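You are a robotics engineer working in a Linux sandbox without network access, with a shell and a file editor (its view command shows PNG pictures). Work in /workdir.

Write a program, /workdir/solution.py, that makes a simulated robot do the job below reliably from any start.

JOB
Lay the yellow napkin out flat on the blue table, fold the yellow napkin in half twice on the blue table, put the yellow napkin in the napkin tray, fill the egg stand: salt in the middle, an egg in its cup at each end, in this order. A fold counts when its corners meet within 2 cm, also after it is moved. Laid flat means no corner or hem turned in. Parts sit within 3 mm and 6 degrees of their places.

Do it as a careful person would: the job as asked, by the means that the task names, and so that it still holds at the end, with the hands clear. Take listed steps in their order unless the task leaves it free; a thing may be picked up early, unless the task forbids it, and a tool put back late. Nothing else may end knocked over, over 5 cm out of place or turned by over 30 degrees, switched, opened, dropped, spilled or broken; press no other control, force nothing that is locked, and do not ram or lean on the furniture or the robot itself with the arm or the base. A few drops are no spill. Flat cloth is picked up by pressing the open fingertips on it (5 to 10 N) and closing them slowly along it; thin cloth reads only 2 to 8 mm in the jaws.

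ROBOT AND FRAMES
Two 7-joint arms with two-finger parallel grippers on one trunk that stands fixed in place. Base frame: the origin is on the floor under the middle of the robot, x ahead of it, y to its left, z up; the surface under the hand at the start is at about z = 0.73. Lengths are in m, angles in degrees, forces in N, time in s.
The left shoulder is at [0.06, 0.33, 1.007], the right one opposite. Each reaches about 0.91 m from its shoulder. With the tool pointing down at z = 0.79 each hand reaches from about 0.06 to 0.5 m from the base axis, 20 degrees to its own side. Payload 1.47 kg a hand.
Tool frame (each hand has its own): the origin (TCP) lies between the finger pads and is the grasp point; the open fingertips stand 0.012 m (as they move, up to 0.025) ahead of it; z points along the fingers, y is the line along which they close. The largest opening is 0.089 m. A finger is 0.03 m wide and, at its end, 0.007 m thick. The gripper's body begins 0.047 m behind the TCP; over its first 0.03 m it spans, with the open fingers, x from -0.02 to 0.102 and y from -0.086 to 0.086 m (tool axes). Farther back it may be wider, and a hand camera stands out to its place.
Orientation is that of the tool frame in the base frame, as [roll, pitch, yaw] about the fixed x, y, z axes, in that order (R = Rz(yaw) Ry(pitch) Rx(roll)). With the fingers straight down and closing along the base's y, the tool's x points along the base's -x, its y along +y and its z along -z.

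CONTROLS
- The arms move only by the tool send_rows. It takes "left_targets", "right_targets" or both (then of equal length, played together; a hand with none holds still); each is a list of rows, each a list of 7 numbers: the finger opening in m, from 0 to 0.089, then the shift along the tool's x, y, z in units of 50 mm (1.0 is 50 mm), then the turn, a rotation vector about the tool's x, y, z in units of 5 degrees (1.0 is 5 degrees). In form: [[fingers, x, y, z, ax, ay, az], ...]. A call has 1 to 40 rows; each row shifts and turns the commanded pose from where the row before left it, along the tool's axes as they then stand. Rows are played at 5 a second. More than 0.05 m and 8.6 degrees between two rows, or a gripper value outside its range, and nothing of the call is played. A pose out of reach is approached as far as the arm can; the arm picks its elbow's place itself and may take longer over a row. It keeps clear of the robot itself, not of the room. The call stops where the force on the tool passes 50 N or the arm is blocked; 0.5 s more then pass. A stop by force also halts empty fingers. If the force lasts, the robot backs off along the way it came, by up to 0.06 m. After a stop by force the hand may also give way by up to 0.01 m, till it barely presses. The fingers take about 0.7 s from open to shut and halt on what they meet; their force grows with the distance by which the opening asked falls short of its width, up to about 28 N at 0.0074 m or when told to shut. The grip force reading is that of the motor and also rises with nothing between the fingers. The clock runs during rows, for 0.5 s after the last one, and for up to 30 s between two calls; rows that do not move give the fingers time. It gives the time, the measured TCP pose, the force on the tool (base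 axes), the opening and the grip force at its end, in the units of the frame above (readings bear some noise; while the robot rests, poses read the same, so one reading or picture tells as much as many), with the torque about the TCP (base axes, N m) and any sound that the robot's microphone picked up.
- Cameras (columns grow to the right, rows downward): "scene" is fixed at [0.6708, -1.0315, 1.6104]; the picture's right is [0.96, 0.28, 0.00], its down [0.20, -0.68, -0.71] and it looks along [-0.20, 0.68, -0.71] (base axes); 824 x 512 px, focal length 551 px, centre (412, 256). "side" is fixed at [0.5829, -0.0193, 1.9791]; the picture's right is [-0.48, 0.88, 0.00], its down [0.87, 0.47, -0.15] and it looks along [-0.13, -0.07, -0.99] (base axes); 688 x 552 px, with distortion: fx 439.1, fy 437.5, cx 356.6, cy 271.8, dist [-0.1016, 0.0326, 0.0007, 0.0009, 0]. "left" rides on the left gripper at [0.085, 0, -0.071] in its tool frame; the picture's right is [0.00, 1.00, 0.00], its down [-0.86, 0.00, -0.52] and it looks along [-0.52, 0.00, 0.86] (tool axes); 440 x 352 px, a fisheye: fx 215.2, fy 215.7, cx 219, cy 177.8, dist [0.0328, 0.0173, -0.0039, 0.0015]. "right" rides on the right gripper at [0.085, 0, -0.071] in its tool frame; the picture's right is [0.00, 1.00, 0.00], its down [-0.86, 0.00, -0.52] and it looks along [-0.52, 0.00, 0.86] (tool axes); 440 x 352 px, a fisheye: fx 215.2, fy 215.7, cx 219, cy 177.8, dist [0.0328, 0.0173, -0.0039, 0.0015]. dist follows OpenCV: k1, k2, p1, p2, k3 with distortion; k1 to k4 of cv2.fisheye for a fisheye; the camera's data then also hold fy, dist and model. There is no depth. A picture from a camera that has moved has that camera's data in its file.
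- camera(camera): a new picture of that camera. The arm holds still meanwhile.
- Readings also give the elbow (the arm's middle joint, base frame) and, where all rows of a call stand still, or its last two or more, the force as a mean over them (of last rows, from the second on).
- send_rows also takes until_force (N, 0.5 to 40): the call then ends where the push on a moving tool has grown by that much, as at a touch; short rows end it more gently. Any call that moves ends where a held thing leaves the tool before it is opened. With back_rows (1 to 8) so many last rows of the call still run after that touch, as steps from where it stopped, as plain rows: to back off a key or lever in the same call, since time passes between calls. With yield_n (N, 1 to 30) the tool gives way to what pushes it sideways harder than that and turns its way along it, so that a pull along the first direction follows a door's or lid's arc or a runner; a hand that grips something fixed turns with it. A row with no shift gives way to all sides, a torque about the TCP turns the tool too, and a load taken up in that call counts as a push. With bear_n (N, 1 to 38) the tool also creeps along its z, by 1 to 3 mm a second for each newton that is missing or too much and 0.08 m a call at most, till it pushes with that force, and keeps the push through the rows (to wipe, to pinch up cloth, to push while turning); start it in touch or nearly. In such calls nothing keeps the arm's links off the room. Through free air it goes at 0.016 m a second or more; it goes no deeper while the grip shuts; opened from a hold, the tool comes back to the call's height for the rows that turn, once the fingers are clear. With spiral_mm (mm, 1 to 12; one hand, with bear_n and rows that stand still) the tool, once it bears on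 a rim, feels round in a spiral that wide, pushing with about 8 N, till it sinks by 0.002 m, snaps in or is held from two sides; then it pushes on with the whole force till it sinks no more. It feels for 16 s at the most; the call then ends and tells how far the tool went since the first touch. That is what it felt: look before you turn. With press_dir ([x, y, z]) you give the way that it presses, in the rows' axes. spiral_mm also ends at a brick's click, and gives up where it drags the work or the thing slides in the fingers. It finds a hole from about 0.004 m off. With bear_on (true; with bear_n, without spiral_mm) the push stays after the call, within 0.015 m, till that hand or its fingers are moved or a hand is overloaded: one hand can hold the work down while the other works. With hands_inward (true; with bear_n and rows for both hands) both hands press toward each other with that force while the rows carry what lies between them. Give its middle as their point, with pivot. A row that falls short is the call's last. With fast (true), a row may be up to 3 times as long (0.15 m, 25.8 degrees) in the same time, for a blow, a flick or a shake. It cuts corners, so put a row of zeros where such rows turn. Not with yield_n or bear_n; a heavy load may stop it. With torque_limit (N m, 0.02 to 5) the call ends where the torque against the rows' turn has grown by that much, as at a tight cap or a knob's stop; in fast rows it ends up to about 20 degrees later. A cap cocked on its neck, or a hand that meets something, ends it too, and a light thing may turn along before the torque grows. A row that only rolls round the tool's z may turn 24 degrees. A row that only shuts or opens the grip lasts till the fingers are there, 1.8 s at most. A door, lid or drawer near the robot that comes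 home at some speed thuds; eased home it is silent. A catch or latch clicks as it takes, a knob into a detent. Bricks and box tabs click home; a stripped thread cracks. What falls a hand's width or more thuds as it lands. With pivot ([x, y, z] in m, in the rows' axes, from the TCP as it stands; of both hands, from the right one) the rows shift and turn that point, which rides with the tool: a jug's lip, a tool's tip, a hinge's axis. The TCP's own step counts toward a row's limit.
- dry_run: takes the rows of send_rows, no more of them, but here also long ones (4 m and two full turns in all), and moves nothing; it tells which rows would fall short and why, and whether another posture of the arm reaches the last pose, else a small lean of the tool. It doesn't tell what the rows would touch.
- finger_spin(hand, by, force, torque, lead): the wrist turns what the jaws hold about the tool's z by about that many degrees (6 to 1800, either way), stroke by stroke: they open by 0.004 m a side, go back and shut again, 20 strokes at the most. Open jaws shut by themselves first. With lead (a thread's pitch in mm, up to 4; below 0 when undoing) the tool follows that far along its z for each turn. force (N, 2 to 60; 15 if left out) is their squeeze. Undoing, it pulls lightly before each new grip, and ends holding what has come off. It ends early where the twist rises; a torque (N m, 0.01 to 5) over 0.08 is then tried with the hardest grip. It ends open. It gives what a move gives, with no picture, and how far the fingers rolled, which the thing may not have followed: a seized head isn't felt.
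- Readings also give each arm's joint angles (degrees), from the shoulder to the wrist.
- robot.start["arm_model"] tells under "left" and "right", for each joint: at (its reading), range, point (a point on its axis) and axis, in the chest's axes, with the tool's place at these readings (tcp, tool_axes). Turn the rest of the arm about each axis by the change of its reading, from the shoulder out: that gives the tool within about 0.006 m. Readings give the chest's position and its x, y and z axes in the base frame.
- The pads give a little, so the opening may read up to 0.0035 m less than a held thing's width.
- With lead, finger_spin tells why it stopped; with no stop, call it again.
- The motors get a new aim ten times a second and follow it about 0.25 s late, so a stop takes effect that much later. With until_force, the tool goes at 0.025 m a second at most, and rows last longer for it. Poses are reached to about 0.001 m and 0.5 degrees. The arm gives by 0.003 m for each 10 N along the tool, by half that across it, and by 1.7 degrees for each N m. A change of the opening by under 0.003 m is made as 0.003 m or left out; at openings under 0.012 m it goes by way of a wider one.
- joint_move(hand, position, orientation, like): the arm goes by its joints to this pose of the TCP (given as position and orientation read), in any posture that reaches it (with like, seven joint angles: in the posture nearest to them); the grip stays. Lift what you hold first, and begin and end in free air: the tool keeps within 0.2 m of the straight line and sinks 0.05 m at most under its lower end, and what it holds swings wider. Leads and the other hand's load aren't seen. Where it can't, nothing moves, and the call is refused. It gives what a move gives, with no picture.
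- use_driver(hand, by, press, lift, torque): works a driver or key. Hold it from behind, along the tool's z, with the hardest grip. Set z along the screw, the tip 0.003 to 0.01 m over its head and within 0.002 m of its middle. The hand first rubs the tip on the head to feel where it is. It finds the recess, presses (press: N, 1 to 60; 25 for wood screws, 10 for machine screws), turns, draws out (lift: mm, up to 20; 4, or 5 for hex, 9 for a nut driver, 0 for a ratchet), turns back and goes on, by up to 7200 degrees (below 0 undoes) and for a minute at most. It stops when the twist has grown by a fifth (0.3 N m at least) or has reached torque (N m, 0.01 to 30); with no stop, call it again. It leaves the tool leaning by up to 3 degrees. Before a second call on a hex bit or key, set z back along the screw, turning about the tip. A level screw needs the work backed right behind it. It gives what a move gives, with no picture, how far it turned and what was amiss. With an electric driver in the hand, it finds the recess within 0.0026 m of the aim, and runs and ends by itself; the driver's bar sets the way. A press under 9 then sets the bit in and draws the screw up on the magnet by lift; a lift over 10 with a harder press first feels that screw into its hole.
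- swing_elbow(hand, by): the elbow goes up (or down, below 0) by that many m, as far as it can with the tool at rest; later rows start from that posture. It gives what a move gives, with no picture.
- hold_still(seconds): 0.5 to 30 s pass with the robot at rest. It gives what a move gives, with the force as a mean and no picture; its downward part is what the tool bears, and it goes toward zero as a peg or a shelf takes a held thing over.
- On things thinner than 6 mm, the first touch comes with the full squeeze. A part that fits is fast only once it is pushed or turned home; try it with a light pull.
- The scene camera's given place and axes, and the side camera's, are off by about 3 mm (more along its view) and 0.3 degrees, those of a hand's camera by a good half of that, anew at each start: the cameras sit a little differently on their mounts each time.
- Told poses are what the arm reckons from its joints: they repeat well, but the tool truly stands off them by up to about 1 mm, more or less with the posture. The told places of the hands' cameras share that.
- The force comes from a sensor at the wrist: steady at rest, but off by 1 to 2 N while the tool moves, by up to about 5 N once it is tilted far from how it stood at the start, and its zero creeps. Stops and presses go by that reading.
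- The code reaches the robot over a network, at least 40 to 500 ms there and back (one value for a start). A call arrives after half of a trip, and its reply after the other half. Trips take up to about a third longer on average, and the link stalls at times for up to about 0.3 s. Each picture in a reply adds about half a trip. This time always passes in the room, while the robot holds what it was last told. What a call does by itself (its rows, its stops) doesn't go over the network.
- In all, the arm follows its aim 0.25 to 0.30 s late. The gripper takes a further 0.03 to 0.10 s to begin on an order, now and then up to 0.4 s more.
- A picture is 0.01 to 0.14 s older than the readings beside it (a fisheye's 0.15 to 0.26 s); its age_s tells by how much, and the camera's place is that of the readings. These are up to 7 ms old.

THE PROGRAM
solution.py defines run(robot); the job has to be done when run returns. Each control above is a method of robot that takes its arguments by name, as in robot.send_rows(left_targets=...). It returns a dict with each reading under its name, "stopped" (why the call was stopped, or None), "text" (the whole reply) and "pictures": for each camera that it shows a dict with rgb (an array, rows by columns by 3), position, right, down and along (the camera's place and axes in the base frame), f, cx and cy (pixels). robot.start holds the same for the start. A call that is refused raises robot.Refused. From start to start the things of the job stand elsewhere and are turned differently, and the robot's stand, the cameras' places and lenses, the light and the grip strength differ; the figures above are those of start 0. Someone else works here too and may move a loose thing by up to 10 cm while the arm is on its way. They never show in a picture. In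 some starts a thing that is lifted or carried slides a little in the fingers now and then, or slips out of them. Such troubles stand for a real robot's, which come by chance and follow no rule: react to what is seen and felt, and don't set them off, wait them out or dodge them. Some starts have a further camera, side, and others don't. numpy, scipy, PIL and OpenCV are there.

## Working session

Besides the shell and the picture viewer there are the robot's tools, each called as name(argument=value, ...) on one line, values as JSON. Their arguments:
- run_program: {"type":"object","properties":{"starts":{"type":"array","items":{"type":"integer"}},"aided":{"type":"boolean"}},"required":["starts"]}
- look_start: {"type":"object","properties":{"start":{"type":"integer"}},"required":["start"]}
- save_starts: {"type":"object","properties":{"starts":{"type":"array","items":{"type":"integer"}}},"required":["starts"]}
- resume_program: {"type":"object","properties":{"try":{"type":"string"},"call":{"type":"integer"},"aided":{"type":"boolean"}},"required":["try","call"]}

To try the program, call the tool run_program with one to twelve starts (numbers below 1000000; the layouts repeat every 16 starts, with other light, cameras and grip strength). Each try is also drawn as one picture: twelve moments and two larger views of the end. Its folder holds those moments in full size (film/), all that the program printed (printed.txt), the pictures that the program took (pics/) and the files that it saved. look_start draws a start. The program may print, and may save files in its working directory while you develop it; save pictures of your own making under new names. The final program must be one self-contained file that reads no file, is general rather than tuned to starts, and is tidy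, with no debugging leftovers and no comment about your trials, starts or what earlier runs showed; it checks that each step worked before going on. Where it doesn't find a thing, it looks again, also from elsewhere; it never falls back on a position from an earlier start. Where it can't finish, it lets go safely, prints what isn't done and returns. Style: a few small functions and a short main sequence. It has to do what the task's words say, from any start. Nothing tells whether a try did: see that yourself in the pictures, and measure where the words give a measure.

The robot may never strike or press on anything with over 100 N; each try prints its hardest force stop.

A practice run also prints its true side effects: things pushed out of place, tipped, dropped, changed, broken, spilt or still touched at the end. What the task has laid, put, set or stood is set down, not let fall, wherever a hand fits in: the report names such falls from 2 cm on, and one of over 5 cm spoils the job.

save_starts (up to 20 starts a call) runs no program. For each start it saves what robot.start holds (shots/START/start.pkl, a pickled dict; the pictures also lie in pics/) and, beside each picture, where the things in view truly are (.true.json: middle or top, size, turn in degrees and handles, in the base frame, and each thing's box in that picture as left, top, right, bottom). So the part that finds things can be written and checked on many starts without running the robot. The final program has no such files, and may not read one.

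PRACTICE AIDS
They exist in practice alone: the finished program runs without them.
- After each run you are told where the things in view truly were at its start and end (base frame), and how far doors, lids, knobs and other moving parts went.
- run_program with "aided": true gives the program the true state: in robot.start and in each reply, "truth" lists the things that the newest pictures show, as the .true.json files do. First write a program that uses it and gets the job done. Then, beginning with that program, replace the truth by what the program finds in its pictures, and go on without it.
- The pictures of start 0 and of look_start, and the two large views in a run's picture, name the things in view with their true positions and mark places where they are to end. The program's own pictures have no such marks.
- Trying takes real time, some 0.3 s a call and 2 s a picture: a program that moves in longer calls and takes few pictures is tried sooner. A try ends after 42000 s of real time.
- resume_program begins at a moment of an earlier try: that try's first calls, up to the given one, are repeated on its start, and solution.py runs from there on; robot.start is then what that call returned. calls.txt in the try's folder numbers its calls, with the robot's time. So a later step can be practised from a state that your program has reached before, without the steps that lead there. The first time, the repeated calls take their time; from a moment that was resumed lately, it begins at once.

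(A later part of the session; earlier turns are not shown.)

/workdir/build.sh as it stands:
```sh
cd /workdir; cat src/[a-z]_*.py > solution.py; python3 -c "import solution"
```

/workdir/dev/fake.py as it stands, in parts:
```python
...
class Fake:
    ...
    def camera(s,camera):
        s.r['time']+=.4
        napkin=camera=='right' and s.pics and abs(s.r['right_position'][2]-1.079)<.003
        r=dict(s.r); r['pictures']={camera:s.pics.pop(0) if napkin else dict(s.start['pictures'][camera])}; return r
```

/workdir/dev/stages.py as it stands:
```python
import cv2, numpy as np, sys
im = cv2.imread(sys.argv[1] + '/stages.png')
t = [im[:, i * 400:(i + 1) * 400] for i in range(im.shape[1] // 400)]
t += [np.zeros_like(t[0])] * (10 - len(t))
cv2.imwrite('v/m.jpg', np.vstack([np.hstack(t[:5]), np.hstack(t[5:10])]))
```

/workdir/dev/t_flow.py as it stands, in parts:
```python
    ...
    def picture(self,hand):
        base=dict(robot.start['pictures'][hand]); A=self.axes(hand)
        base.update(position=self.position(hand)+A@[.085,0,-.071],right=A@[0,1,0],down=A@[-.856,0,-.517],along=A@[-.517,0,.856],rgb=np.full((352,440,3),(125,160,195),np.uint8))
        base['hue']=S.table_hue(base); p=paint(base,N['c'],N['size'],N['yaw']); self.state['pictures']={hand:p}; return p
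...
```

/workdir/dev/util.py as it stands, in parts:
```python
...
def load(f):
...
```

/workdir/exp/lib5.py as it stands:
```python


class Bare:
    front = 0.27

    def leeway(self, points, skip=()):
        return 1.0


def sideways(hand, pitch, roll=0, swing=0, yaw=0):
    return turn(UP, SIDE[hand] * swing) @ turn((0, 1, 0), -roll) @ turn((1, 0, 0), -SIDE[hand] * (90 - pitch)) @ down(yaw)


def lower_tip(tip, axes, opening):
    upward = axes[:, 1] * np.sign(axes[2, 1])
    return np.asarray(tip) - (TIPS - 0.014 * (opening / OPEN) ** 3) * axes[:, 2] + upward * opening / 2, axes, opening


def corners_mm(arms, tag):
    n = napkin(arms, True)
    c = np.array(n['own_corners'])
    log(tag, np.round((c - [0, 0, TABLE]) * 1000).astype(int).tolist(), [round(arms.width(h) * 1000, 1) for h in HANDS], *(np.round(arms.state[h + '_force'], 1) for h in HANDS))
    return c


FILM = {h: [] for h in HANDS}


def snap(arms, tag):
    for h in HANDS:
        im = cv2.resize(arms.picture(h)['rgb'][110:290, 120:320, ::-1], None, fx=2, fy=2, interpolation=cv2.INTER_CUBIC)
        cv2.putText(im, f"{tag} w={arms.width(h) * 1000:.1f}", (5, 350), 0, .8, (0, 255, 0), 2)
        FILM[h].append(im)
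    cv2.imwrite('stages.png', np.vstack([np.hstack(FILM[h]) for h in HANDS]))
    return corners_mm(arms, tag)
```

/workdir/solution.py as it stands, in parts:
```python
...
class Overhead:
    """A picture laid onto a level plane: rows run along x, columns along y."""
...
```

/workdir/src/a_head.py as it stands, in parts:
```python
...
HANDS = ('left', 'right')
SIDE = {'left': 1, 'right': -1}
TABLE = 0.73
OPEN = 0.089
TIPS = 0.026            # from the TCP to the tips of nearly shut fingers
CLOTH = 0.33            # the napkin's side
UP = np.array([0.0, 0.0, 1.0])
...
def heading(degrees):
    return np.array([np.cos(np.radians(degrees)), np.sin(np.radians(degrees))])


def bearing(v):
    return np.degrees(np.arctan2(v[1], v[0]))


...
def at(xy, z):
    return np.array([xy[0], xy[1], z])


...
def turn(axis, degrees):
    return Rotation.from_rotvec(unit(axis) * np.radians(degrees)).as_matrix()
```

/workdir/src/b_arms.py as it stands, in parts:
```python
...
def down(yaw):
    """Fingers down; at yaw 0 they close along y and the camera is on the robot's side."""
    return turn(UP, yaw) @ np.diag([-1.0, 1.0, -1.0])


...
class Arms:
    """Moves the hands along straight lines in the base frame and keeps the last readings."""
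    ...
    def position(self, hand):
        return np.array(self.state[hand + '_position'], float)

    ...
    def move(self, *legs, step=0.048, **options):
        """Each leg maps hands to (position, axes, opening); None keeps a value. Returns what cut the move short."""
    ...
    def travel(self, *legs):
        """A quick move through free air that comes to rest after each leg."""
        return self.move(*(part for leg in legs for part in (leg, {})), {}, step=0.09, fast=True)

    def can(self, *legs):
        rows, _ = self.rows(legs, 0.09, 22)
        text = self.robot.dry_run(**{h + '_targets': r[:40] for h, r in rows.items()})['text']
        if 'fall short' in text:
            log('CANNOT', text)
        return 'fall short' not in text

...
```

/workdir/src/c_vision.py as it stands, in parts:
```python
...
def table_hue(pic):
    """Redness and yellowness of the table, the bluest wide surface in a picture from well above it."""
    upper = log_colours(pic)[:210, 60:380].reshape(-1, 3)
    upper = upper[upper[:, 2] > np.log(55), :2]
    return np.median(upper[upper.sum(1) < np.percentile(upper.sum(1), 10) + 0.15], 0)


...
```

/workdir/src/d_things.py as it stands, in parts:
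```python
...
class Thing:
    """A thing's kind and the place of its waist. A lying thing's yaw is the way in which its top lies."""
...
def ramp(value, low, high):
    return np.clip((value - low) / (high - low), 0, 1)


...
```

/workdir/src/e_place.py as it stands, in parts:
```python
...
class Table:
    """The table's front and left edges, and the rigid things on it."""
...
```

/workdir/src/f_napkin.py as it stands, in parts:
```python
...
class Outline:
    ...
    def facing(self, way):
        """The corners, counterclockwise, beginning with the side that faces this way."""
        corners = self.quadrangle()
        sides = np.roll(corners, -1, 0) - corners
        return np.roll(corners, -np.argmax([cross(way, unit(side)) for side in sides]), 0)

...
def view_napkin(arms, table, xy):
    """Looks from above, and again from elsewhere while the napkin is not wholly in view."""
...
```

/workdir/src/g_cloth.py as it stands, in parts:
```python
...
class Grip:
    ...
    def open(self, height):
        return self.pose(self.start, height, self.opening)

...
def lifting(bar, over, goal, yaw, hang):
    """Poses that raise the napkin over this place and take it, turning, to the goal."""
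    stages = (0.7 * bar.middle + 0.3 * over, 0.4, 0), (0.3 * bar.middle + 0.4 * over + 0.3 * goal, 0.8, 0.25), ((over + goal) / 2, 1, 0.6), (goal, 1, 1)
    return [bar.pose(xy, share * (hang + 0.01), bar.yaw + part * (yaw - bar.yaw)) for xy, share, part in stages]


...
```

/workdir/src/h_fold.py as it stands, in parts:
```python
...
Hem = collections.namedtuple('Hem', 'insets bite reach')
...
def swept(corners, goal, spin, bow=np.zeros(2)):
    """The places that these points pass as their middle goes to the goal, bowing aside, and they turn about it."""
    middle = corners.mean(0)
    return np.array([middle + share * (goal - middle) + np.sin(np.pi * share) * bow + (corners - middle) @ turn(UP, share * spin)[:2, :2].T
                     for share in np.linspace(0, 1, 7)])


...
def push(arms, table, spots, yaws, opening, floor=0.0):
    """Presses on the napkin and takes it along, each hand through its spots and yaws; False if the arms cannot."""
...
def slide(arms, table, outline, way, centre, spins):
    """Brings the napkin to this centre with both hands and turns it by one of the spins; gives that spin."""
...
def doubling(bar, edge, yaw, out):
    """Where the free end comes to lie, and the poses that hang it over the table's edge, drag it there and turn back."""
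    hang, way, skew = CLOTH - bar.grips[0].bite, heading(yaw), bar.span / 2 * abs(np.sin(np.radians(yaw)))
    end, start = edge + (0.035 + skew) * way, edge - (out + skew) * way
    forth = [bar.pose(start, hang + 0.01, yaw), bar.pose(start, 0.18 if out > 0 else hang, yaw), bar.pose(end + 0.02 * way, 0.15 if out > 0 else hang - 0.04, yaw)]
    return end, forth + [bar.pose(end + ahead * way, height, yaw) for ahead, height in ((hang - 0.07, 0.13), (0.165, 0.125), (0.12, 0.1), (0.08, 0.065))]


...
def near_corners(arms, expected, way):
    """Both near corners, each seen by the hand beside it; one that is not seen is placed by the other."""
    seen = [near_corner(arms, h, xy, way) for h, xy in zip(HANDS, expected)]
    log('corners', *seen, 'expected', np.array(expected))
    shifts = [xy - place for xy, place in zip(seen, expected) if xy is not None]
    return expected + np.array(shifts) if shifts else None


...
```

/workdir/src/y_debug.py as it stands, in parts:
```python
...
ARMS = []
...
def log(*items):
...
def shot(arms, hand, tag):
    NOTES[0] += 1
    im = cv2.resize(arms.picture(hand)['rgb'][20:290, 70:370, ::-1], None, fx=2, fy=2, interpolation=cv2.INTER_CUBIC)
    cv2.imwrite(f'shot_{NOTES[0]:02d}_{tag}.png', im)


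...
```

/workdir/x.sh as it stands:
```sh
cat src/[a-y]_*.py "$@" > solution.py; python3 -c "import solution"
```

```bash
cd /workdir && python3 - <<'EOF'
import json,glob
f=sorted(glob.glob('shots/*/pics/*scene*.true.json'))[:3]
for x in f:
    t=json.load(open(x))
    t=t['things'] if isinstance(t,dict) else t
    for o in t:
        if 'table' in o['name'] or 'napkin' in o['name']: print(x, json.dumps(o)[:600])
EOF
ls runs/040_start64/pics | head -20; cat dev/util.py; grep -n "view\|FLAT" runs/037_start53/log.txt | cut -c1-220 | head -12
```

```text
shots/0/pics/000_scene.true.json {"name": "yellow napkin", "centre": [0.49, -0.239, 0.754], "corners": [[0.493, -0.33, 0.753], [0.534, -0.315, 0.732], [0.501, -0.121, 0.737], [0.408, -0.177, 0.733]], "top_z": 0.807, "own_corners": [[0.557, -0.243, 0.731], [0.499, -0.328, 0.733], [0.45, -0.306, 0.731], [0.51, -0.154, 0.731]], "lies_open": 0.19, "box": [399, 239, 462, 308]}
shots/0/pics/000_scene.true.json {"name": "blue table", "top": [0.551, -0.215, 0.73], "size": [1.02, 0.562], "yaw": -90.0}
shots/0/pics/000_scene.true.json {"name": "napkin tray", "centre": [0.43, -0.536, 0.744], "size": [0.245, 0.245, 0.028], "yaw": -84.0, "tilt": 0, "foot_top_z": [0.73, 0.758], "box": [271, 316, 436, 459]}
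shots/1/pics/000_scene.true.json {"name": "yellow napkin", "centre": [0.66, -0.182, 0.751], "corners": [[0.666, -0.275, 0.752], [0.734, -0.079, 0.738], [0.651, -0.082, 0.743], [0.612, -0.283, 0.742]], "top_z": 0.789, "own_corners": [[0.703, -0.204, 0.731], [0.646, -0.265, 0.731], [0.611, -0.209, 0.768], [0.715, -0.07, 0.731]], "lies_open": 0.21, "box": [439, 242, 516, 310]}
shots/1/pics/000_scene.true.json {"name": "blue table", "top": [0.651, -0.165, 0.73], "size": [1.02, 0.562], "yaw": -90.0}
shots/10/pics/000_scene.true.json {"name": "yellow napkin", "centre": [0.613, -0.121, 0.754], "corners": [[0.594, -0.21, 0.731], [0.669, -0.005, 0.737], [0.618, 0.01, 0.731], [0.537, -0.185, 0.746]], "top_z": 0.806, "own_corners": [[0.644, -0.15, 0.731], [0.582, -0.214, 0.731], [0.576, -0.161, 0.757], [0.643, 0.006, 0.732]], "lies_open": 0.17, "box": [341, 242, 412, 340]}
shots/10/pics/000_scene.true.json {"name": "blue table", "top": [0.651, -0.165, 0.73], "size": [1.02, 0.562], "yaw": -90.0}
shots/10/pics/000_scene.true.json {"name": "napkin tray", "centre": [0.63, -0.507, 0.744], "size": [0.245, 0.245, 0.028], "yaw": -95.0, "tilt": 0, "foot_top_z": [0.73, 0.758], "box": [291, 140, 406, 210]}
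000_left.json
000_left.png
000_right.json
000_right.png
000_scene.json
000_scene.png
000_side.json
000_side.png
002_left.json
002_left.png
004_left.json
004_left.png
005_right.json
005_right.png
008_left.json
008_left.png
010_left.json
010_left.png
013_left.json
013_left.png
import json,cv2,numpy as np,glob,pickle
def load(f):
    d=json.load(open(f[:-4]+'.json'))
    d={k:(np.array(v) if isinstance(v,list) else v) for k,v in d.items()}
    d['rgb']=cv2.imread(f)[:,:,::-1].copy()
    if f.endswith(('left.png','right.png')):
        import os,sys; sys.path.insert(0,'/workdir'); import solution
        first=sorted(glob.glob(os.path.dirname(f)+'/*_'+f.split('_')[-1]))[:2][-1]
        d['hue']=solution.table_hue(dict(rgb=cv2.imread(first)[:,:,::-1]))
    return d
def truth(i):
    out={}
    for f in glob.glob(f'/workdir/shots/{i}/pics/*.true.json'):
        for o in json.load(open(f))['things']:
            out[(o['name'],tuple(o.get('centre',o.get('top'))))]=o
    return list(out.values())
def sheet(ims,cols,path):
    h=max(i.shape[0] for i in ims); w=max(i.shape[1] for i in ims)
    ims=[cv2.copyMakeBorder(i,0,h-i.shape[0]+2,0,w-i.shape[1]+2,0) for i in ims]
    while len(ims)%cols: ims.append(np.zeros_like(ims[0]))
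    cv2.imwrite(path,np.vstack([np.hstack(ims[j:j+cols]) for j in range(0,len(ims),cols)])[:,:,::-1])
def project(pic,pts):
    v=np.asarray(pts,float)-pic['position']
    x,y,z=v@pic['right'],v@pic['down'],v@pic['along']
    r=np.maximum(np.hypot(x,y),1e-9)
    k=pic.get('dist',[0]*5)
    if pic.get('model')=='fisheye':
        t=np.arctan2(r,z); s=t*np.polyval([k[3],k[2],k[1],k[0],1],t*t)/r
    else:
        z=np.maximum(z,1e-6); s=np.polyval([k[1],k[0],1],(r/z)**2)/z
    return np.stack([pic['cx']+pic['f']*s*x,pic['cy']+pic.get('fy',pic['f'])*s*y],-1)
def overhead(pic,x0,x1,y0,y1,z=.73,res=.001):
    X,Y=np.meshgrid(np.arange(x1,x0,-res),np.arange(y1,y0,-res),indexing='ij')
    uv=project(pic,np.stack([X,Y,np.full_like(X,z)],-1)).astype(np.float32)
    return cv2.remap(pic['rgb'],uv[...,0]-.5,uv[...,1]-.5,cv2.INTER_CUBIC)
def centre(i):
    T=truth(i)
    for o in T:
        if o['name']=='blue table': return o['top'][0],o['top'][1]
    o=[o for o in T if o['name']=='egg stand'][0]['centre']; return o[0]-.014,o[1]-.335
15:  65.8 view 3 0.217 [0.11, 0.157, 0.28, 0.136] [2.0, 1.0, 54.0, 32.0] own=[[0.516, -0.093, 0.731], [0.486, -0.186, 0.731], [0.426, -0.164, 0.731], [0.433, 0.031, 0.731]] top=0.802 open=0.21
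19:  73.6 view 4 0.218 [0.115, 0.165, 0.277, 0.124] [4.0, 2.0, 60.0, 19.0] own=[[0.516, -0.093, 0.731], [0.486, -0.186, 0.731], [0.426, -0.164, 0.731], [0.433, 0.031, 0.731]] top=0.802 open=0.21
28: 106.1 view 7 0.528 [0.367, 0.504, 0.074, 0.339] [22.0, 71.0, 77.0, 5.0] own=[[0.421, -0.04, 0.732], [0.623, -0.245, 0.754], [0.526, -0.105, 0.741], [0.726, 0.074, 0.733]] top=0.764 open=0.5
31: 108.0 view 8 0.525 [0.366, 0.459, 0.023, 0.337] [19.0, 78.0, 29.0, 8.0] own=[[0.421, -0.04, 0.732], [0.623, -0.245, 0.754], [0.526, -0.105, 0.741], [0.726, 0.074, 0.733]] top=0.764 open=0.5
40: 135.5 view 11 0.829 [0.383, 0.282, 0.264, 0.315] [4.0, 57.0, 1.0, 22.0] own=[[0.299, -0.171, 0.741], [0.616, -0.194, 0.74], [0.61, -0.038, 0.732], [0.366, 0.14, 0.735]] top=0.756 open=0.79
48: 163.2 view 14 1.001 [0.328, 0.329, 0.335, 0.333] [10.0, 1.0, 31.0, 2.0] own=[[0.626, -0.237, 0.738], [0.311, -0.171, 0.733], [0.363, 0.149, 0.731], [0.644, 0.049, 0.745]] top=0.745 open=0.96
61: 197.6 view 17 1.018 [0.331, 0.326, 0.333, 0.339] [2.0, 1.0, 5.0, 6.0] own=[[0.308, -0.182, 0.736], [0.633, -0.243, 0.739], [0.7, 0.076, 0.738], [0.376, 0.142, 0.731]] top=0.742 open=0.97
64: 197.6 FLAT
76: 225.1 view 22 0.512 [0.337, 0.161, 0.342, 0.167] [0.0, 1.0, 2.0, 4.0] own=[[0.315, -0.193, 0.737], [0.318, -0.192, 0.731], [0.314, 0.139, 0.733], [0.308, 0.128, 0.748]] top=0.748 open=0.48
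82: 242.4 view 23 0.503 [0.162, 0.338, 0.165, 0.334] [3.0, 2.0, 4.0, 5.0] own=[[0.313, 0.017, 0.737], [0.314, 0.014, 0.731], [0.64, 0.051, 0.731], [0.629, 0.057, 0.739]] top=0.745 open=0.49
96: 269.5 view 28 0.274 [0.162, 0.181, 0.172, 0.182] [3.0, 7.0, 0.0, 14.0] own=[[0.33, 0.051, 0.742], [0.35, 0.033, 0.733], [0.314, 0.017, 0.735], [0.341, 0.056, 0.731]] top=0.755 open=0.27
107: 299.0 view 31 0.269 [0.188, 0.127, 0.19, 0.25] [55.0, 0.0, 7.0, 17.0] own=[[0.474, -0.25, 0.753], [0.465, -0.259, 0.739], [0.444, -0.259, 0.739], [0.482, -0.252, 0.759]] top=0.76 open=0.27
```

```bash
cd /workdir && cat > exp/lib6.py <<'EOF'


class Stub:
    front, left = 0.27, 0.395
    spot = Table.spot

    def __init__(self, arms):
        self.things = [Thing('tray', (0.452, -0.367), -117), Thing('holder', (0.419, 0.221), -97), Thing('egg', (0.328, 0.242)), Thing('stand', (0.565, 0.22), -90)]

    room, leeway = Table.room, Table.leeway


OVERHANG, DEPTHS, PITCHES, ROLL = 0.026, np.array([0.036, 0.021]), {'left': 48, 'right': 55}, 0


def slanted(hand, xy, height, opening, pitch, roll=0.0, yaw=0.0):
    """The hand pointing down and inward, with the tip of its lower pad at this place."""
    axes = turn(UP, yaw) @ turn((SIDE[hand], 0, 0), pitch - 90) @ down(SIDE[hand] * (180 + roll))
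    return at(xy, TABLE + height) - (TIPS - 0.014 * (opening / OPEN) ** 3) * axes[:, 2] + axes[:, 1] * np.sign(axes[2, 1]) * opening / 2, axes, opening


class Clamps:
    hands, yaw = HANDS, 0.0

    def __init__(self, front, ys):
        tips = ys - DEPTHS * (1, -1)
        self.middle, self.span = np.array([front - 0.021, np.mean(tips)]), tips[0] - tips[1]
        self.grips = [Hem(0, 0.02, 0)]

    def pose(self, middle, height, yaw, opening=0.0, out=0.0, pitch=None):
        raised = ramp(height, 0.025, 0.125)
        return {h: slanted(h, middle + SIDE[h] * (self.span / 2 + out) * heading(yaw + 90), height, opening, pitch or PITCHES[h], ROLL * raised, yaw) for h in HANDS}


def overhang(arms, table, outline):
    corners = outline.facing(-heading(0))
    spin = 90 - bearing(corners[0] - corners[1])
    turned = swept(corners, corners.mean(0), spin)[-1]
    stages = swept(corners, corners.mean(0) + (table.front - OVERHANG - turned[0, 0], 0), spin)
    spots = {h: np.array([0.72 * side, 0.72 * (1 - side), 0.28 * (1 - side), 0.28 * side]) @ stages for h, side in zip(HANDS, (0.88, 0.12))}
    log('OVERHANG', spin, stages[0], stages[-1])
    log(push(arms, table, spots, {h: 270 * SIDE[h] + spin * np.linspace(-0.5, 0.5, 7) for h in HANDS}, 0.012))
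    rim = view_napkin(arms, table, outline.middle).rim
    ys = rim[np.abs(rim[:, 0] - table.front - 0.015) < 0.01, 1]
    return np.array([ys.max() - 0.002, ys.min() + 0.002])


def clamp(arms, bar):
    def under(dx, height, out, opening):
        return {h: slanted(h, bar.middle + (dx, SIDE[h] * (bar.span / 2 + out * share)), height * (share if height < 0 else 1), opening * max(share, 0.7), PITCHES[h]) for h, share in zip(HANDS, (1, 0.6))}
    path = [under(0.02, 0.09, 0.06, 0.05), under(-0.002, 0.02, 0.055, 0.06), under(-0.002, -0.044, 0.05, 0.08), under(0.002, -0.044, 0.008, 0.085)]
    while not arms.can(*path):
        for h in HANDS:
            PITCHES[h] += 3 * (not arms.can(*({h: leg[h]} for leg in path)))
        log(PITCHES)
        path = [under(0.02, 0.09, 0.06, 0.05), under(-0.002, 0.02, 0.055, 0.06), under(-0.002, -0.044, 0.05, 0.08), under(0.002, -0.044, 0.008, 0.085)]
        assert max(PITCHES.values()) < 66
    assert not arms.travel(path[0])
    assert not arms.move(*path[1:3], {**path[3], 'step': 0.02}, step=0.03)
    snap(arms, 'under')
    arms.move(under(0.001, -0.018, 0.004, 0.07), step=0.008)
    snap(arms, 'touch')
    arms.move(under(0, 0.006, 0, 0.045), step=0.008)
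    snap(arms, 'raised')
    arms.move({**under(0, 0.007, -0.002, 0.0), 'rows': 6}, {'rows': 1})
    bar.span -= 0.004
    snap(arms, 'shut')
EOF
cat > exp/e45.py <<'EOF'


def run(robot):
    arms = Arms(robot)
    ARMS.append(arms)
    table = Stub(arms)
    arms.hue['right'] = table_hue(robot.camera(camera='right')['pictures']['right'])
    outline = view_napkin(arms, table, np.array([0.45, -0.04]))
    arms.picture('left')
    slide(arms, table, outline, heading(0), np.array([0.47, -0.04]), (-85, -75))
    outline = view_napkin(arms, table, np.array([0.45, -0.04]))
    bar = Clamps(table.front, overhang(arms, table, outline))
    log('bar', bar.middle, bar.span)
    clamp(arms, bar)
    edge = np.array([table.front, bar.middle[1]])
    end, legs = doubling(bar, edge, 0, 0.022)
    arms.move(bar.pose(bar.middle + (0.008, 0), 0.045, 0), step=0.015)
    snap(arms, 'lifted')
    arms.move(*lifting(bar, outline.middle - (0.04, 0), edge, 0, CLOTH - 0.02)[:-1], legs[0], step=0.04)
    snap(arms, 'hung')
    offsets = (bar.span / 2 + DEPTHS + 0.002) * np.array([1, -1])
    arms.move(*legs[:-1], {'rows': 2}, step=0.035)
    for ahead, height in ((0.12, 0.1), (0.07, 0.075), (0.035, 0.06)):
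        arms.move(bar.pose(end + (ahead, 0), height, 0), {'rows': 2}, step=0.025)
        c = corners_mm(arms, 'look')
        lower = near_corners(arms, end + np.outer(offsets, heading(90)), heading(0))
        for h in HANDS:
            shot(arms, h, 'look' + h)
    c = snap(arms, 'look')
    low = c[np.argsort(c[:, 2])[:2], :2].mean(0)
    yaw = 0
    middle = low - offsets[0] * heading(yaw + 90) + 0.008 * heading(yaw)
    log('aim', low, middle, yaw)
    arms.move(bar.pose(middle + 0.012 * heading(yaw), 0.03, yaw), {**bar.pose(middle, 0.016, yaw), 'step': 0.012}, {'rows': 1}, step=0.03)
    snap(arms, 'down')
    arms.move({**bar.pose(middle, 0.016, yaw, 0.02), 'rows': 2}, {'rows': 1}, {**bar.pose(middle, 0.02, yaw, 0.02, 0.048), 'step': 0.01})
    snap(arms, 'released')
    arms.move({h: (arms.position(h) + UP * 0.1,) for h in HANDS})
    view_napkin(arms, table, np.array([0.42, -0.04]))
EOF
sh x.sh exp/lib5.py exp/lib6.py exp/e45.py
```

```text
(no output)
```

resume_program(try="037_start53", call=152, aided=true)

```text
start 53: the program ran to its end; ended at 295 s after 87 calls; force stops 0; side effects: none; picture: runs/045_start53/film.png
truly, at the start (base frame, m): yellow napkin middle [0.441, -0.096, 0.751], its own corners [[0.516, -0.093, 0.731], [0.486, -0.186, 0.731], [0.426, -0.164, 0.731], [0.433, 0.031, 0.731]], 21% lying open; blue table top [0.551, -0.115, 0.73], turned -90.0 degrees; tray top [0.452, -0.367, 0.736], turned -117.0 degrees; egg cup middle [0.428, 0.334, 0.753], turned -98.0 degrees; boiled egg middle [0.327, 0.326, 0.758], turned 25.0 degrees; egg cup middle [0.352, 0.102, 0.753], turned 173.0 degrees; boiled egg middle [0.328, 0.242, 0.75], turned -71.0 degrees; salt shaker middle [0.49, 0.053, 0.76], turned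 147.0 degrees; pulp egg holder middle [0.419, 0.221, 0.74], turned -97.0 degrees; egg stand middle [0.565, 0.22, 0.74], turned -90.0 degrees; napkin tray middle [0.452, -0.367, 0.744], turned -117.0 degrees
truly, at the end (base frame, m): yellow napkin middle [0.412, -0.041, 0.736], its own corners [[0.354, 0.041, 0.75], [0.363, 0.034, 0.738], [0.338, 0.039, 0.741], [0.347, 0.047, 0.731]], 24% lying open; blue table top [0.551, -0.115, 0.73], turned -90.0 degrees; tray top [0.452, -0.367, 0.736], turned -117.0 degrees; egg cup middle [0.428, 0.334, 0.753], turned -98.0 degrees; boiled egg middle [0.327, 0.326, 0.758], turned 25.0 degrees; egg cup middle [0.665, 0.187, 0.753], turned 173.0 degrees; boiled egg middle [0.328, 0.242, 0.75], turned -71.0 degrees; salt shaker middle [0.664, 0.277, 0.76], turned 147.0 degrees; pulp egg holder middle [0.419, 0.221, 0.74], turned -97.0 degrees; egg stand middle [0.565, 0.22, 0.74], turned -90.0 degrees; radio tuning knob middle [0.599, 0.631, 0.956], turned to 0.0 degrees (shut 0.0, open 270.0)
truly, parts that move: radio tuning knob turns from 0 (shut) to 270 (open) degrees: 0 at the start, 0 to 0 on the way, 0 at the end
```

```bash
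cd /workdir; tail -n +10 runs/045*/log.txt | cut -c1-230; python3 dev/stages.py runs/045*
```

```text
 253.4 TRUTH slid apart 331 own=[[0.248, 0.038, 0.734], [0.256, 0.026, 0.72], [0.579, 0.033, 0.731], [0.574, 0.043, 0.737]] top=0.744 open=0.49
 253.4 True
 255.4 view 3 0.515 [0.168, 0.34, 0.162, 0.335] [0.0, 2.0, 2.0, 4.0] own=[[0.248, 0.038, 0.734], [0.256, 0.026, 0.72], [0.579, 0.033, 0.731], [0.574, 0.043, 0.737]] top=0.744 open=0.49
 255.4 quad [[0.2456, 0.0404], [0.2432, -0.1273], [0.5836, -0.1219], [0.5811, 0.0404]]
 255.4 joints [-2, -30, 11, 129, 6, 81, 96] [48, 1, -16, 97, 0, 81, 122]
 255.4 bar [0.249, -0.0509] 0.104
 261.3 under [[248, 38, 4], [256, 26, -10], [579, 33, 1], [574, 43, 7]] [86.2, 58.9] [-2.3, 1.2, 0.2] [-0.1, -2.4, 0.2]
 263.2 touch [[250, 37, 20], [256, 26, 7], [579, 33, 1], [574, 43, 7]] [69.8, 48.8] [-3.4, -1.6, -3.9] [-0.2, 0.7, -0.2]
 264.9 raised [[260, 30, 44], [258, 20, 29], [579, 33, 1], [574, 43, 7]] [44.9, 31.6] [-0.1, -0.3, 0.0] [0.5, 0.6, -0.2]
 267.4 shut [[259, 26, 42], [257, 17, 30], [579, 33, 1], [573, 43, 7]] [2.3, 2.0] [0.2, -4.4, 0.3] [0.5, 4.6, -0.4]
 269.2 lifted [[267, 28, 80], [265, 19, 68], [579, 33, 1], [573, 43, 7]] [2.3, 2.0] [0.3, -7.4, 0.1] [0.6, 8.0, -0.3]
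 272.7 hung [[258, 29, 352], [256, 20, 341], [263, 28, 17], [289, 38, 27]] [2.3, 2.0] [0.2, -8.4, 0.4] [0.0, 8.1, -0.7]
 279.7 look [[434, 28, 133], [433, 20, 122], [339, 39, 13], [348, 46, 1]] [2.0, 2.0] [0.3, -8.9, 0.2] [0.1, 9.1, -0.4]
 279.7 corners [0.328, 0.0442] [0.3295, -0.1129] expected [[0.305, 0.0372], [0.305, -0.1239]]
 282.1 look [[385, 28, 109], [384, 19, 98], [339, 39, 13], [348, 46, 1]] [2.0, 2.0] [0.3, -9.3, 0.0] [0.7, 9.7, -0.1]
 282.1 corners [0.33, 0.0437] [0.3295, -0.1119] expected [[0.305, 0.0372], [0.305, -0.1239]]
 284.4 look [[350, 29, 92], [349, 20, 82], [339, 39, 13], [348, 46, 1]] [2.0, 2.0] [0.1, -9.6, 0.2] [0.1, 9.7, -0.3]
 284.4 corners None None expected [[0.305, 0.0372], [0.305, -0.1239]]
 284.4 look [[350, 29, 92], [349, 20, 82], [339, 39, 13], [348, 46, 1]] [2.0, 2.0] [0.1, -9.6, 0.2] [0.1, 9.7, -0.3]
 284.4 aim [0.3435, 0.0425] [0.3515, -0.0455] 0
 287.3 down [[361, 33, 49], [360, 25, 39], [339, 39, 13], [347, 46, 1]] [2.0, 2.0] [0.6, -9.4, 0.3] [0.7, 9.5, -0.1]
 290.1 released [[354, 41, 20], [363, 34, 8], [338, 39, 11], [347, 47, 1]] [19.9, 19.5] [0.2, -0.6, 0.2] [0.8, 0.7, -0.2]
 294.1 view 10 0.248 [0.157, 0.165, 0.161, 0.175] [3.0, 2.0, 0.0, 14.0] own=[[0.354, 0.041, 0.75], [0.363, 0.034, 0.738], [0.338, 0.039, 0.741], [0.347, 0.047, 0.731]] top=0.765 open=0.24
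 294.1 quad [[0.3334, -0.1211], [0.4902, -0.1288], [0.4955, 0.0359], [0.3353, 0.0538]]
 294.1 joints [4, -29, 6, 129, 3, 81, 99] [76, -9, -37, 106, -5, 81, 130]
```

View /workdir/v/m.jpg

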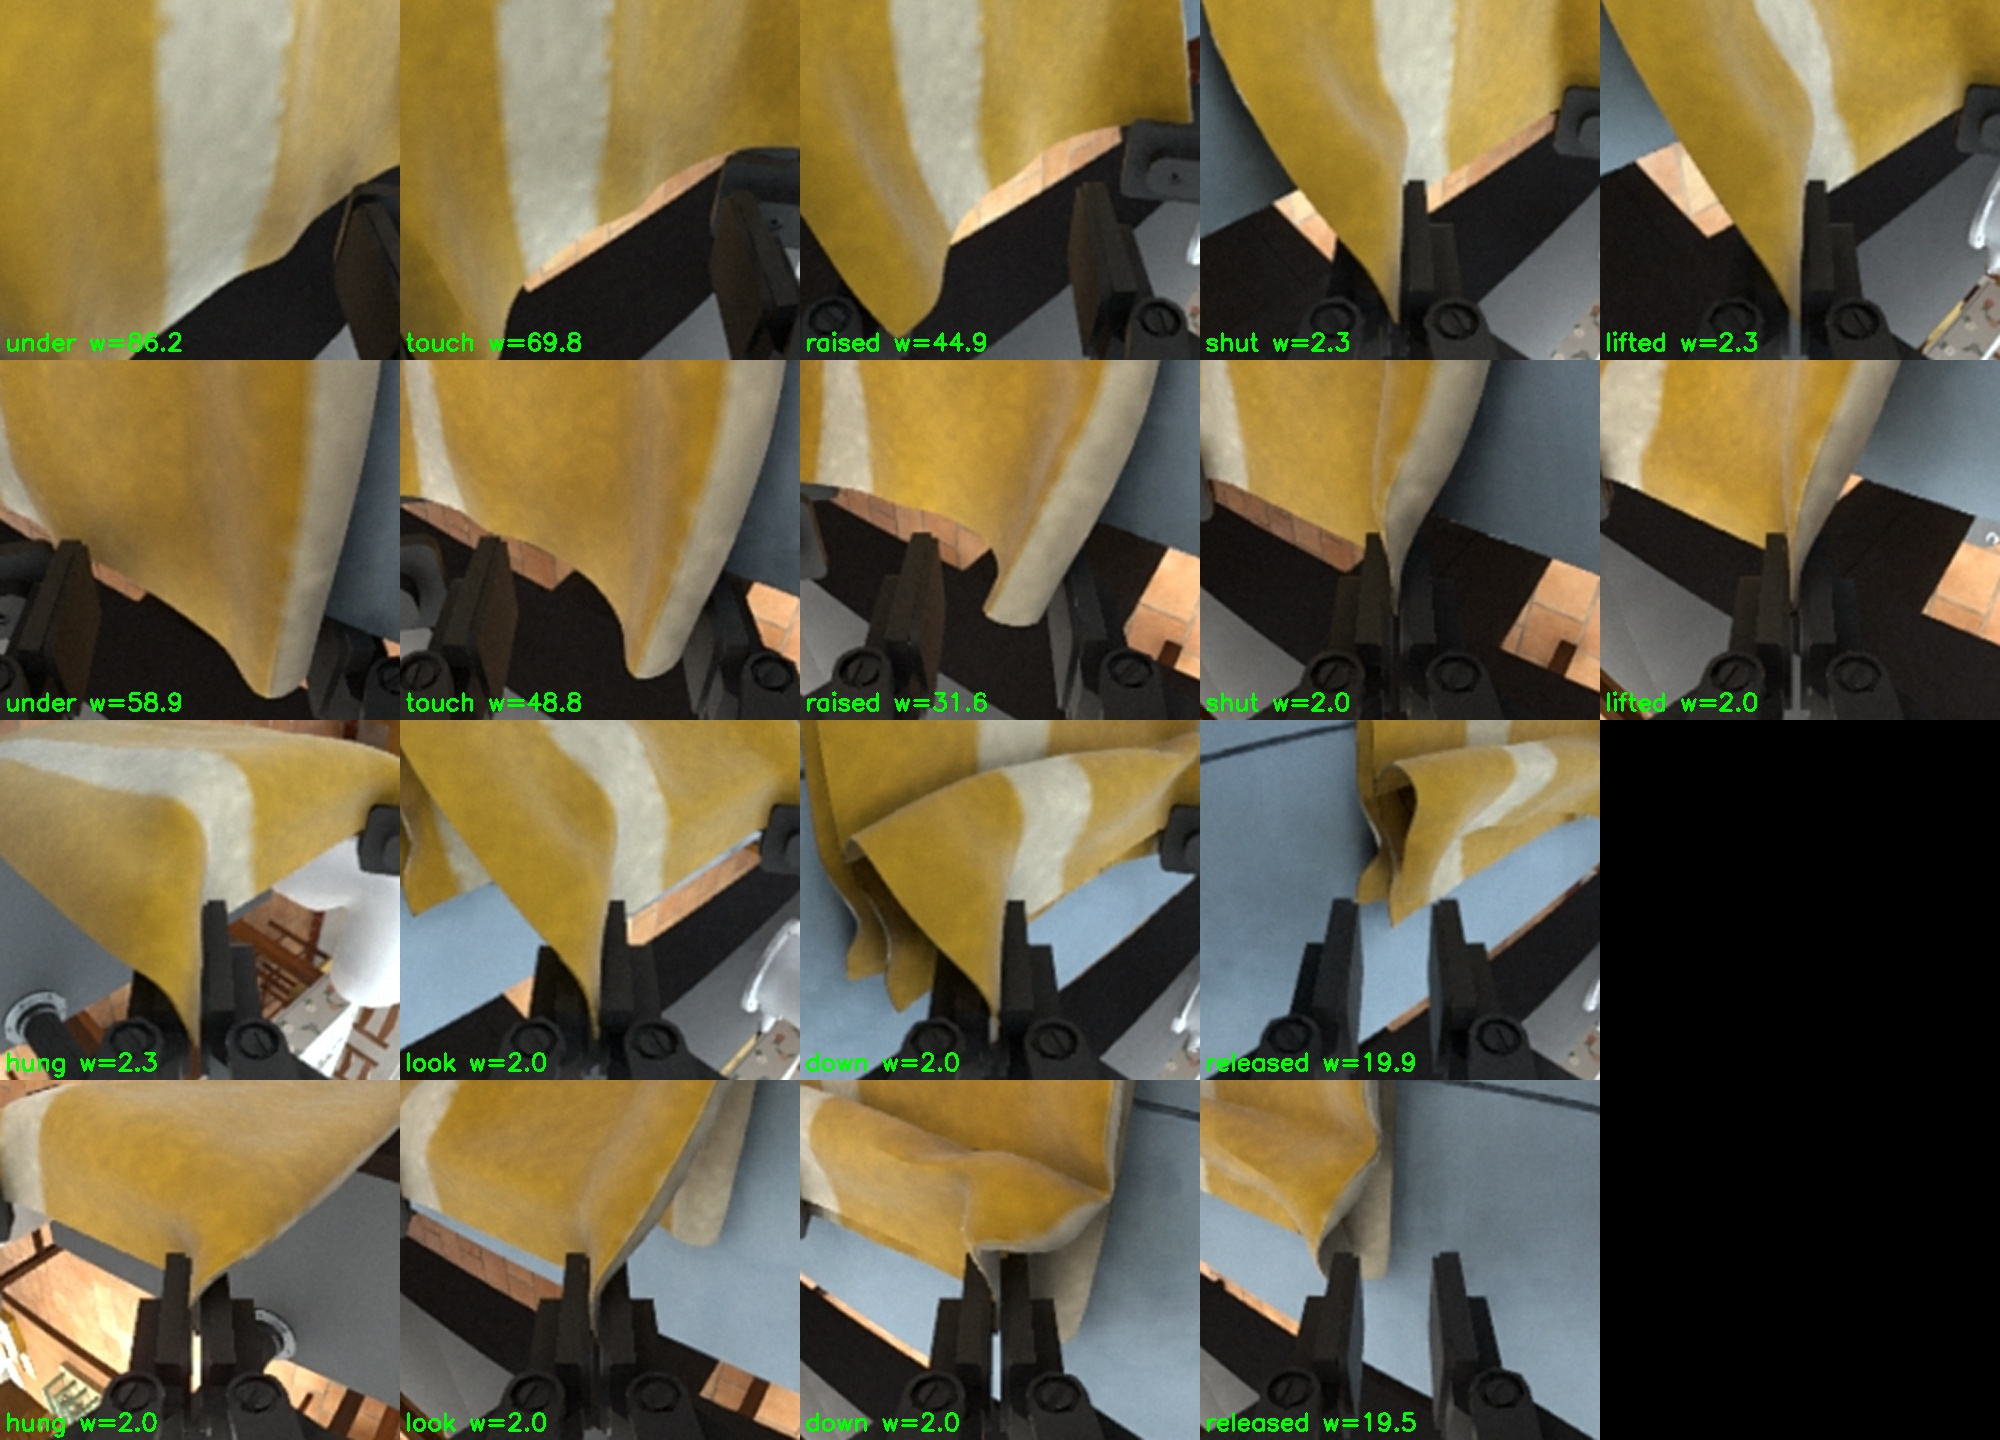

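```bash
cd /workdir
sh build.sh; cat > dev/t_front.py <<'EOF'
import sys, glob, numpy as np
sys.path.insert(0, '/workdir'); sys.path.insert(0, '/workdir/dev')
from util import load
import solution as S, re
for d in sorted(glob.glob('runs/040_start*')):
    log = open(d + '/log.txt').read()
    front = float(re.search(r'front ([\d.]+)', log).group(1))
    lens = re.search(r'lens right \[(.*?)\]', log).group(1); lens = np.array(eval(lens)) / 1000
    true = min((.27, .32, .37, .42), key=lambda f: abs(f - front))
    out = []
    for f in sorted(glob.glob(d + '/pics/*_right.png')):
        pic = load(f)
        if abs(pic['position'][2] - 1.15) > .01 or abs(pic['right'][0]) < .9: continue
        pic['position'] = pic['position'] + S.down(-270) @ lens
        view = S.Overhead(pic, (pic['position'][0], pic['position'][1] - .113), .32)
        near = np.abs(view.xy[:, 0, 0] - front) < 0.02
        blue = (np.abs(view.red + view.yellow) < 0.16) & (view.light > -0.5)
        share = blue[near].mean(1)
        e = view.xy[near, 0, 0][np.argmax(share > (share.max() + share.min()) / 2)]
        out.append(f'{(e - true) * 1000:.0f}({share.min():.1f},{share.max():.1f})')
    print(d[-2:], true, round((front - true) * 1000), ' '.join(out[:10]))
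EOF
python3 dev/t_front.py; cat dev/t_flow.py; cat dev/fake.py | head -80
```

```text
64 0.27 4 -2(0.0,0.5) -2(0.0,0.5) -3(0.0,0.5) -3(0.0,0.5) -2(0.0,0.5) -3(0.0,0.5) -2(0.0,0.5) -3(0.0,0.5) -3(0.0,0.5) -3(0.0,0.5)
65 0.37 -4 -4(0.0,0.5) -4(0.0,0.5) -4(0.0,0.5) -4(0.0,0.5) -4(0.0,0.5) -4(0.0,0.5) -4(0.0,0.5) -4(0.0,0.5) -4(0.0,0.5) -4(0.0,0.5)
66 0.32 0 -3(0.0,0.5) -3(0.0,0.5) -3(0.0,0.5) -4(0.0,0.5) -3(0.0,0.5) -3(0.0,0.5) -4(0.0,0.5) -3(0.0,0.5) -3(0.0,0.5) -3(0.0,0.5)
67 0.32 -2 -4(0.0,0.5) -5(0.0,0.5) -5(0.0,0.5) -6(0.0,0.5) -5(0.0,0.5) -4(0.0,0.5) -5(0.0,0.5) -6(0.0,0.5) -5(0.0,0.5) -4(0.0,0.5)
68 0.42 -6 -4(0.0,0.5) -4(0.0,0.5) -4(0.0,0.5) -4(0.0,0.5) -4(0.0,0.5) -4(0.0,0.5) -5(0.0,0.5) -5(0.0,0.5) -4(0.0,0.5) -5(0.0,0.5)
69 0.27 4 1(0.0,0.5) 0(0.0,0.5) -0(0.0,0.5) 1(0.0,0.6) -0(0.0,0.5) -0(0.0,0.5) 0(0.0,0.5) 0(0.0,0.5) 1(0.0,0.5) -0(0.0,0.5)
70 0.37 -8 -5(0.0,0.5) -5(0.0,0.5) -5(0.0,0.5) -6(0.0,0.5) -5(0.0,0.5) -5(0.0,0.5) -5(0.0,0.5) -5(0.0,0.5) -4(0.0,0.4) -5(0.0,0.5)
73 0.32 0 -7(0.0,0.5) -6(0.0,0.5) -6(0.0,0.5) -6(0.0,0.5) -6(0.0,0.5) -5(0.0,0.5) -7(0.0,0.5) -6(0.0,0.5) -5(0.0,0.5) -7(0.0,0.5)
74 0.37 -2 -4(0.0,0.5) -4(0.0,0.5) -5(0.0,0.5) -5(0.0,0.5) -5(0.0,0.5) -5(0.0,0.5) -4(0.0,0.5) -5(0.0,0.5) -5(0.0,0.5) -2(0.0,0.3)
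75 0.37 -4 -3(0.0,0.5) -3(0.0,0.5) -3(0.0,0.5) -3(0.0,0.5) -4(0.0,0.5) -4(0.0,0.5) -3(0.0,0.5) -3(0.0,0.5) -3(0.0,0.5) -0(0.0,0.6)
78 0.37 0 -3(0.0,0.5) -3(0.0,0.5) -2(0.0,0.5) -3(0.0,0.5) -3(0.0,0.5) -1(0.0,0.5) -2(0.0,0.5) -2(0.0,0.5) -1(0.0,0.5) -2(0.0,0.5)
79 0.37 -6 -2(0.0,0.5) -3(0.0,0.5) -3(0.0,0.5) -3(0.0,0.5) -3(0.0,0.5) -3(0.0,0.5) -3(0.0,0.5) -3(0.0,0.5) -3(0.0,0.5) -3(0.0,0.5)
"""napkin flow offline on painted rectangles, for layouts given as args"""
import sys,os,time,glob,traceback
sys.path[:0]=['/workdir','/workdir/dev']
os.makedirs('/tmp/fk',exist_ok=True); os.chdir('/tmp/fk')
import numpy as np,cv2
from fake import Fake
from util import load
from synth import paint
import solution as S, t_room
S.peek=S.shot=S.truth=S.mark=S.note=S.inspect=lambda *a:0
S.calibrate=S.clear_patch=S.fill_stand=lambda *a:0
lay,slide,fold,tow,nudge,doubling,nc,spread=S.lay,S.slide,S.fold,S.tow,S.nudge,S.doubling,S.near_corners,S.spread
if os.environ.get('REDO'): S.SLACKS=(-1,.03)
for i in map(int,sys.argv[1:]):
    os.system('rm -f /tmp/fk/*'); S.ARMS.clear()
    robot=Fake(i,[]); tab=t_room.table(i); patch=S.choose_patch(tab)
    tab.things=[t for t in tab.things if t.kind in S.BLOCKS or S.gap(patch.corners,t.xy)>.06]; tab.survey=lambda *a:0
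    N=dict(c=patch.centre.copy(),size=[.31,.33],yaw=patch.yaw,mode='')
    def picture(self,hand):
        base=dict(robot.start['pictures'][hand]); A=self.axes(hand)
        base.update(position=self.position(hand)+A@[.085,0,-.071],right=A@[0,1,0],down=A@[-.856,0,-.517],along=A@[-.517,0,.856],rgb=np.full((352,440,3),(125,160,195),np.uint8))
        base['hue']=S.table_hue(base); p=paint(base,N['c'],N['size'],N['yaw']); self.state['pictures']={hand:p}; return p
    S.Arms.picture=picture
    def mylay(arms,legs):
        lay(arms,legs)
        if N['mode']=='': N.update(size=[.33,.33],c=patch.centre.copy(),yaw=patch.yaw)
        if N['mode']=='stow': N.update(c=tab.one('tray').xy+(.03,0),yaw=tab.one('tray').yaw+8)
    def myslide(arms,table,o,way,centre,spins):
        s=slide(arms,table,o,way,centre,spins); N.update(c=centre.copy(),yaw=N['yaw']+s)
        N['c'][0]+=max(0,table.front+.02-S.box(N['c'],N['size'],N['yaw'])[:,0].min()); return s
    def mynudge(arms,table,o,yaw,goal,spin,*a):
        ok=nudge(arms,table,o,yaw,goal,spin,*a)
        if ok: N.update(c=goal.copy(),yaw=N['yaw']+spin)
        return ok
    def mydoubling(bar,edge,yaw,out):
        end,legs=doubling(bar,edge,yaw,out); N['next']=dict(c=end+.0825*S.heading(yaw),size=[.165,.33 if bar.span>.2 else .165],yaw=yaw); return end,legs
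    def mync(arms,e,w):
        if arms.width('left')<.01: N.update(N['next'])
        return nc(arms,e,w)
    S.fold=lambda *a:(N.update(mode='fold'),fold(*a))[1]
    S.tow=lambda *a:(N.update(mode='stow'),tow(*a))[1]
    S.spread=lambda *a,**k:(N.update(mode=''),spread(*a,**k))[1]
    S.lay,S.slide,S.nudge,S.doubling,S.near_corners=mylay,myslide,mynudge,mydoubling,mync
    T=S.Table; S.Table=lambda arms:tab
    t=time.time(); S.run(robot); S.Table=T
    print('== layout',i,round(time.time()-t,1),'s',flush=True)
    os.system("grep -E '%s' log.txt | cut -c1-%d"%(os.environ.get('G','BAR|FOLD|SLIDE|STOW|File|HALF|QUARTER|TRAY|NUDGE|LINE|BLOCKED'),int(os.environ.get('W',200))))
"""kinematic stand-in for syntax checks; napkin views come from a list of pictures"""
import numpy as np,pickle,sys
from scipy.spatial.transform import Rotation as R
from util import truth,load
class Fake:
    class Refused(Exception): pass
    def __init__(s,i,pics=None):
        s.start=pickle.load(open(f'/workdir/shots/{i}/start.pkl','rb')); s.start['truth']=truth(i); s.r=dict(s.start); s.pics=pics or []
    def play(s,k,r):
        n=0; f=3 if k.get('fast') else 1
        for h in('left','right'):
            rows=k.get(h+'_targets')
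            if not rows: continue
            assert len(rows)<=40; n=len(rows)
            p=np.array(r[h+'_position']); A=R.from_euler('xyz',r[h+'_orientation'],degrees=True)
            for w in rows:
                assert np.linalg.norm(w[1:4])<=f*1.0001 and np.linalg.norm(w[4:])*5<=f*8.6 and 0<=w[0]<=.089,w
                p=p+A.apply(np.array(w[1:4])*.05); A=A*R.from_rotvec(np.array(w[4:])*5,degrees=True)
            r[h+'_position']=p.tolist(); r[h+'_orientation']=A.as_euler('xyz',degrees=True).tolist(); r[h+'_width']=max(.002,w[0])
        r['time']+=.2*n+.6
    def send_rows(s,**k):
        s.play(k,s.r); return dict(s.r)
    def joint_move(s,**k): return dict(s.r)
    def dry_run(s,**k):
        s.play(dict(k,fast=True),dict(s.r)); return dict(text='every row is in reach')
    def camera(s,camera):
        s.r['time']+=.4
        napkin=camera=='right' and s.pics and abs(s.r['right_position'][2]-1.079)<.003
        r=dict(s.r); r['pictures']={camera:s.pics.pop(0) if napkin else dict(s.start['pictures'][camera])}; return r
```

```bash
cd /workdir && cat > dev/t_front.py <<'EOF'
import sys, glob, numpy as np
sys.path.insert(0, '/workdir'); sys.path.insert(0, '/workdir/dev')
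from util import load
import solution as S, re
for d in sorted(glob.glob('runs/040_start*')) + sorted(glob.glob('runs/037_start*')):
    log = open(d + '/log.txt').read()
    if 'lens right' not in log: continue
    front = float(re.search(r'front ([\d.]+)', log).group(1))
    lens = re.search(r'lens right \[(.*?)\]', log).group(1); lens = np.array(eval(lens)) / 1000
    true = min((.27, .32, .37, .42), key=lambda f: abs(f - front))
    out = []
    for f in sorted(glob.glob(d + '/pics/*_right.png')):
        pic = load(f)
        if abs(pic['position'][2] - 1.15) > .01 or abs(pic['right'][0]) < .9: continue
        pic['position'] = pic['position'] + S.down(-270) @ lens
        view = S.Overhead(pic, (pic['position'][0], pic['position'][1] - .113), .32)
        near = np.abs(view.xy[:, 0, 0] - front) < 0.02
        if not near.any(): continue
        blue = np.exp(view.light - view.yellow)[near]
        bare = np.abs(view.red + view.yellow)[near][-6:].max(0) < 0.16
        bare &= blue[-6:].min(0) > .6
        step = np.diff(blue[:, bare].mean(1))
        step = S.ndimage.gaussian_filter1d(step, 1.5)
        e = view.xy[near, 0, 0][step.argmax()] + .0005
        out.append(f'{(e - true) * 1000:.1f}({bare.sum()})')
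        if len(out) > 4: break
    print(d[-2:], true, round((front - true) * 1000), lens * 1000 // 1, ' '.join(out[:10]))
EOF
python3 dev/t_front.py
```

```text
64 0.27 4 [-2. -2.  0.] -3.8(334) -3.7(333) -4.0(333) -4.2(333) -3.8(327)
65 0.37 -4 [-2. -1.  0.] -3.2(332) -3.5(335) -3.4(329) -3.8(331) -4.0(315)
66 0.32 0 [-2. -1.  0.] -5.5(333) -5.8(332) -5.5(334) -5.5(332) -10.4(197)
67 0.32 -2 [-1. -3.  0.] -4.9(332) -5.5(334) -5.1(330) -5.2(331) -4.0(168)
68 0.42 -6 [-3. -1.  0.] -4.6(331) -5.6(330) -4.8(333) -4.4(330) -5.3(342)
69 0.27 4 [ 1. -1.  0.] -2.9(340) -2.5(341) -2.6(340) -2.6(348) -2.6(340)
70 0.37 -8 [-3.  1.  0.] -5.4(339) -5.3(339) -5.5(338) -5.2(337) -5.6(337)
73 0.32 0 [-1.  1.  0.] -6.2(331) -6.4(332) -6.7(334) -6.1(332) -6.7(329)
74 0.37 -2 [-1. -2.  0.] -4.8(333) -4.7(330) -5.0(332) -4.7(330) -5.3(334)
75 0.37 -4 [1. 0. 0.] -3.5(332) -2.9(334) -3.5(334) -3.1(332) -3.5(147)
78 0.37 0 [0. 0. 0.] -2.3(331) -3.3(329) -2.8(334) -2.4(329) -3.3(330)
79 0.37 -6 [ 0. -2.  0.] -2.9(332) -3.5(334) -3.6(334) -3.8(117) -3.9(115)
48 0.27 4 [-2.  0.  0.] -4.2(333) -3.3(332) -4.0(331) -3.4(334) -4.0(332)
49 0.37 -6 [ 1. -2.  0.] -1.2(331) -1.1(332) -1.1(328) -1.3(332) -1.2(334)
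50 0.32 0 [ 0. -2.  0.] -4.3(334) -3.7(333) -4.3(331) -4.6(334) -3.8(334)
51 0.32 0 [1. 1. 0.] -4.1(333) -4.8(329) -4.2(334) -3.1(332) -2.6(259)
52 0.42 -6 [-4. -1.  0.] -3.3(331) -2.9(333) -3.7(332) -3.9(331) -3.7(334)
53 0.27 4 [-2.  0.  0.] -5.1(340) -5.7(337) -5.1(339) -5.6(350) -6.0(338)
54 0.37 -4 [2. 0. 0.] -3.8(337) -3.8(336) -3.6(334) -3.2(334) -3.1(335)
55 0.37 -4 [-1.  1.  0.] -4.1(331) -5.3(330) -4.6(333) -5.3(50) -4.9(330)
57 0.32 0 [-1. -1.  0.] -4.1(334) -4.3(332) -4.8(333) -4.2(330) -3.9(333)
58 0.37 -4 [ 0. -1.  0.] -5.3(333) -5.8(332) -5.5(329) -5.2(330) -5.4(330)
62 0.37 -6 [-2. -1.  0.] -3.9(333) -5.0(330) -4.7(332) -4.5(334) -4.8(332)
```

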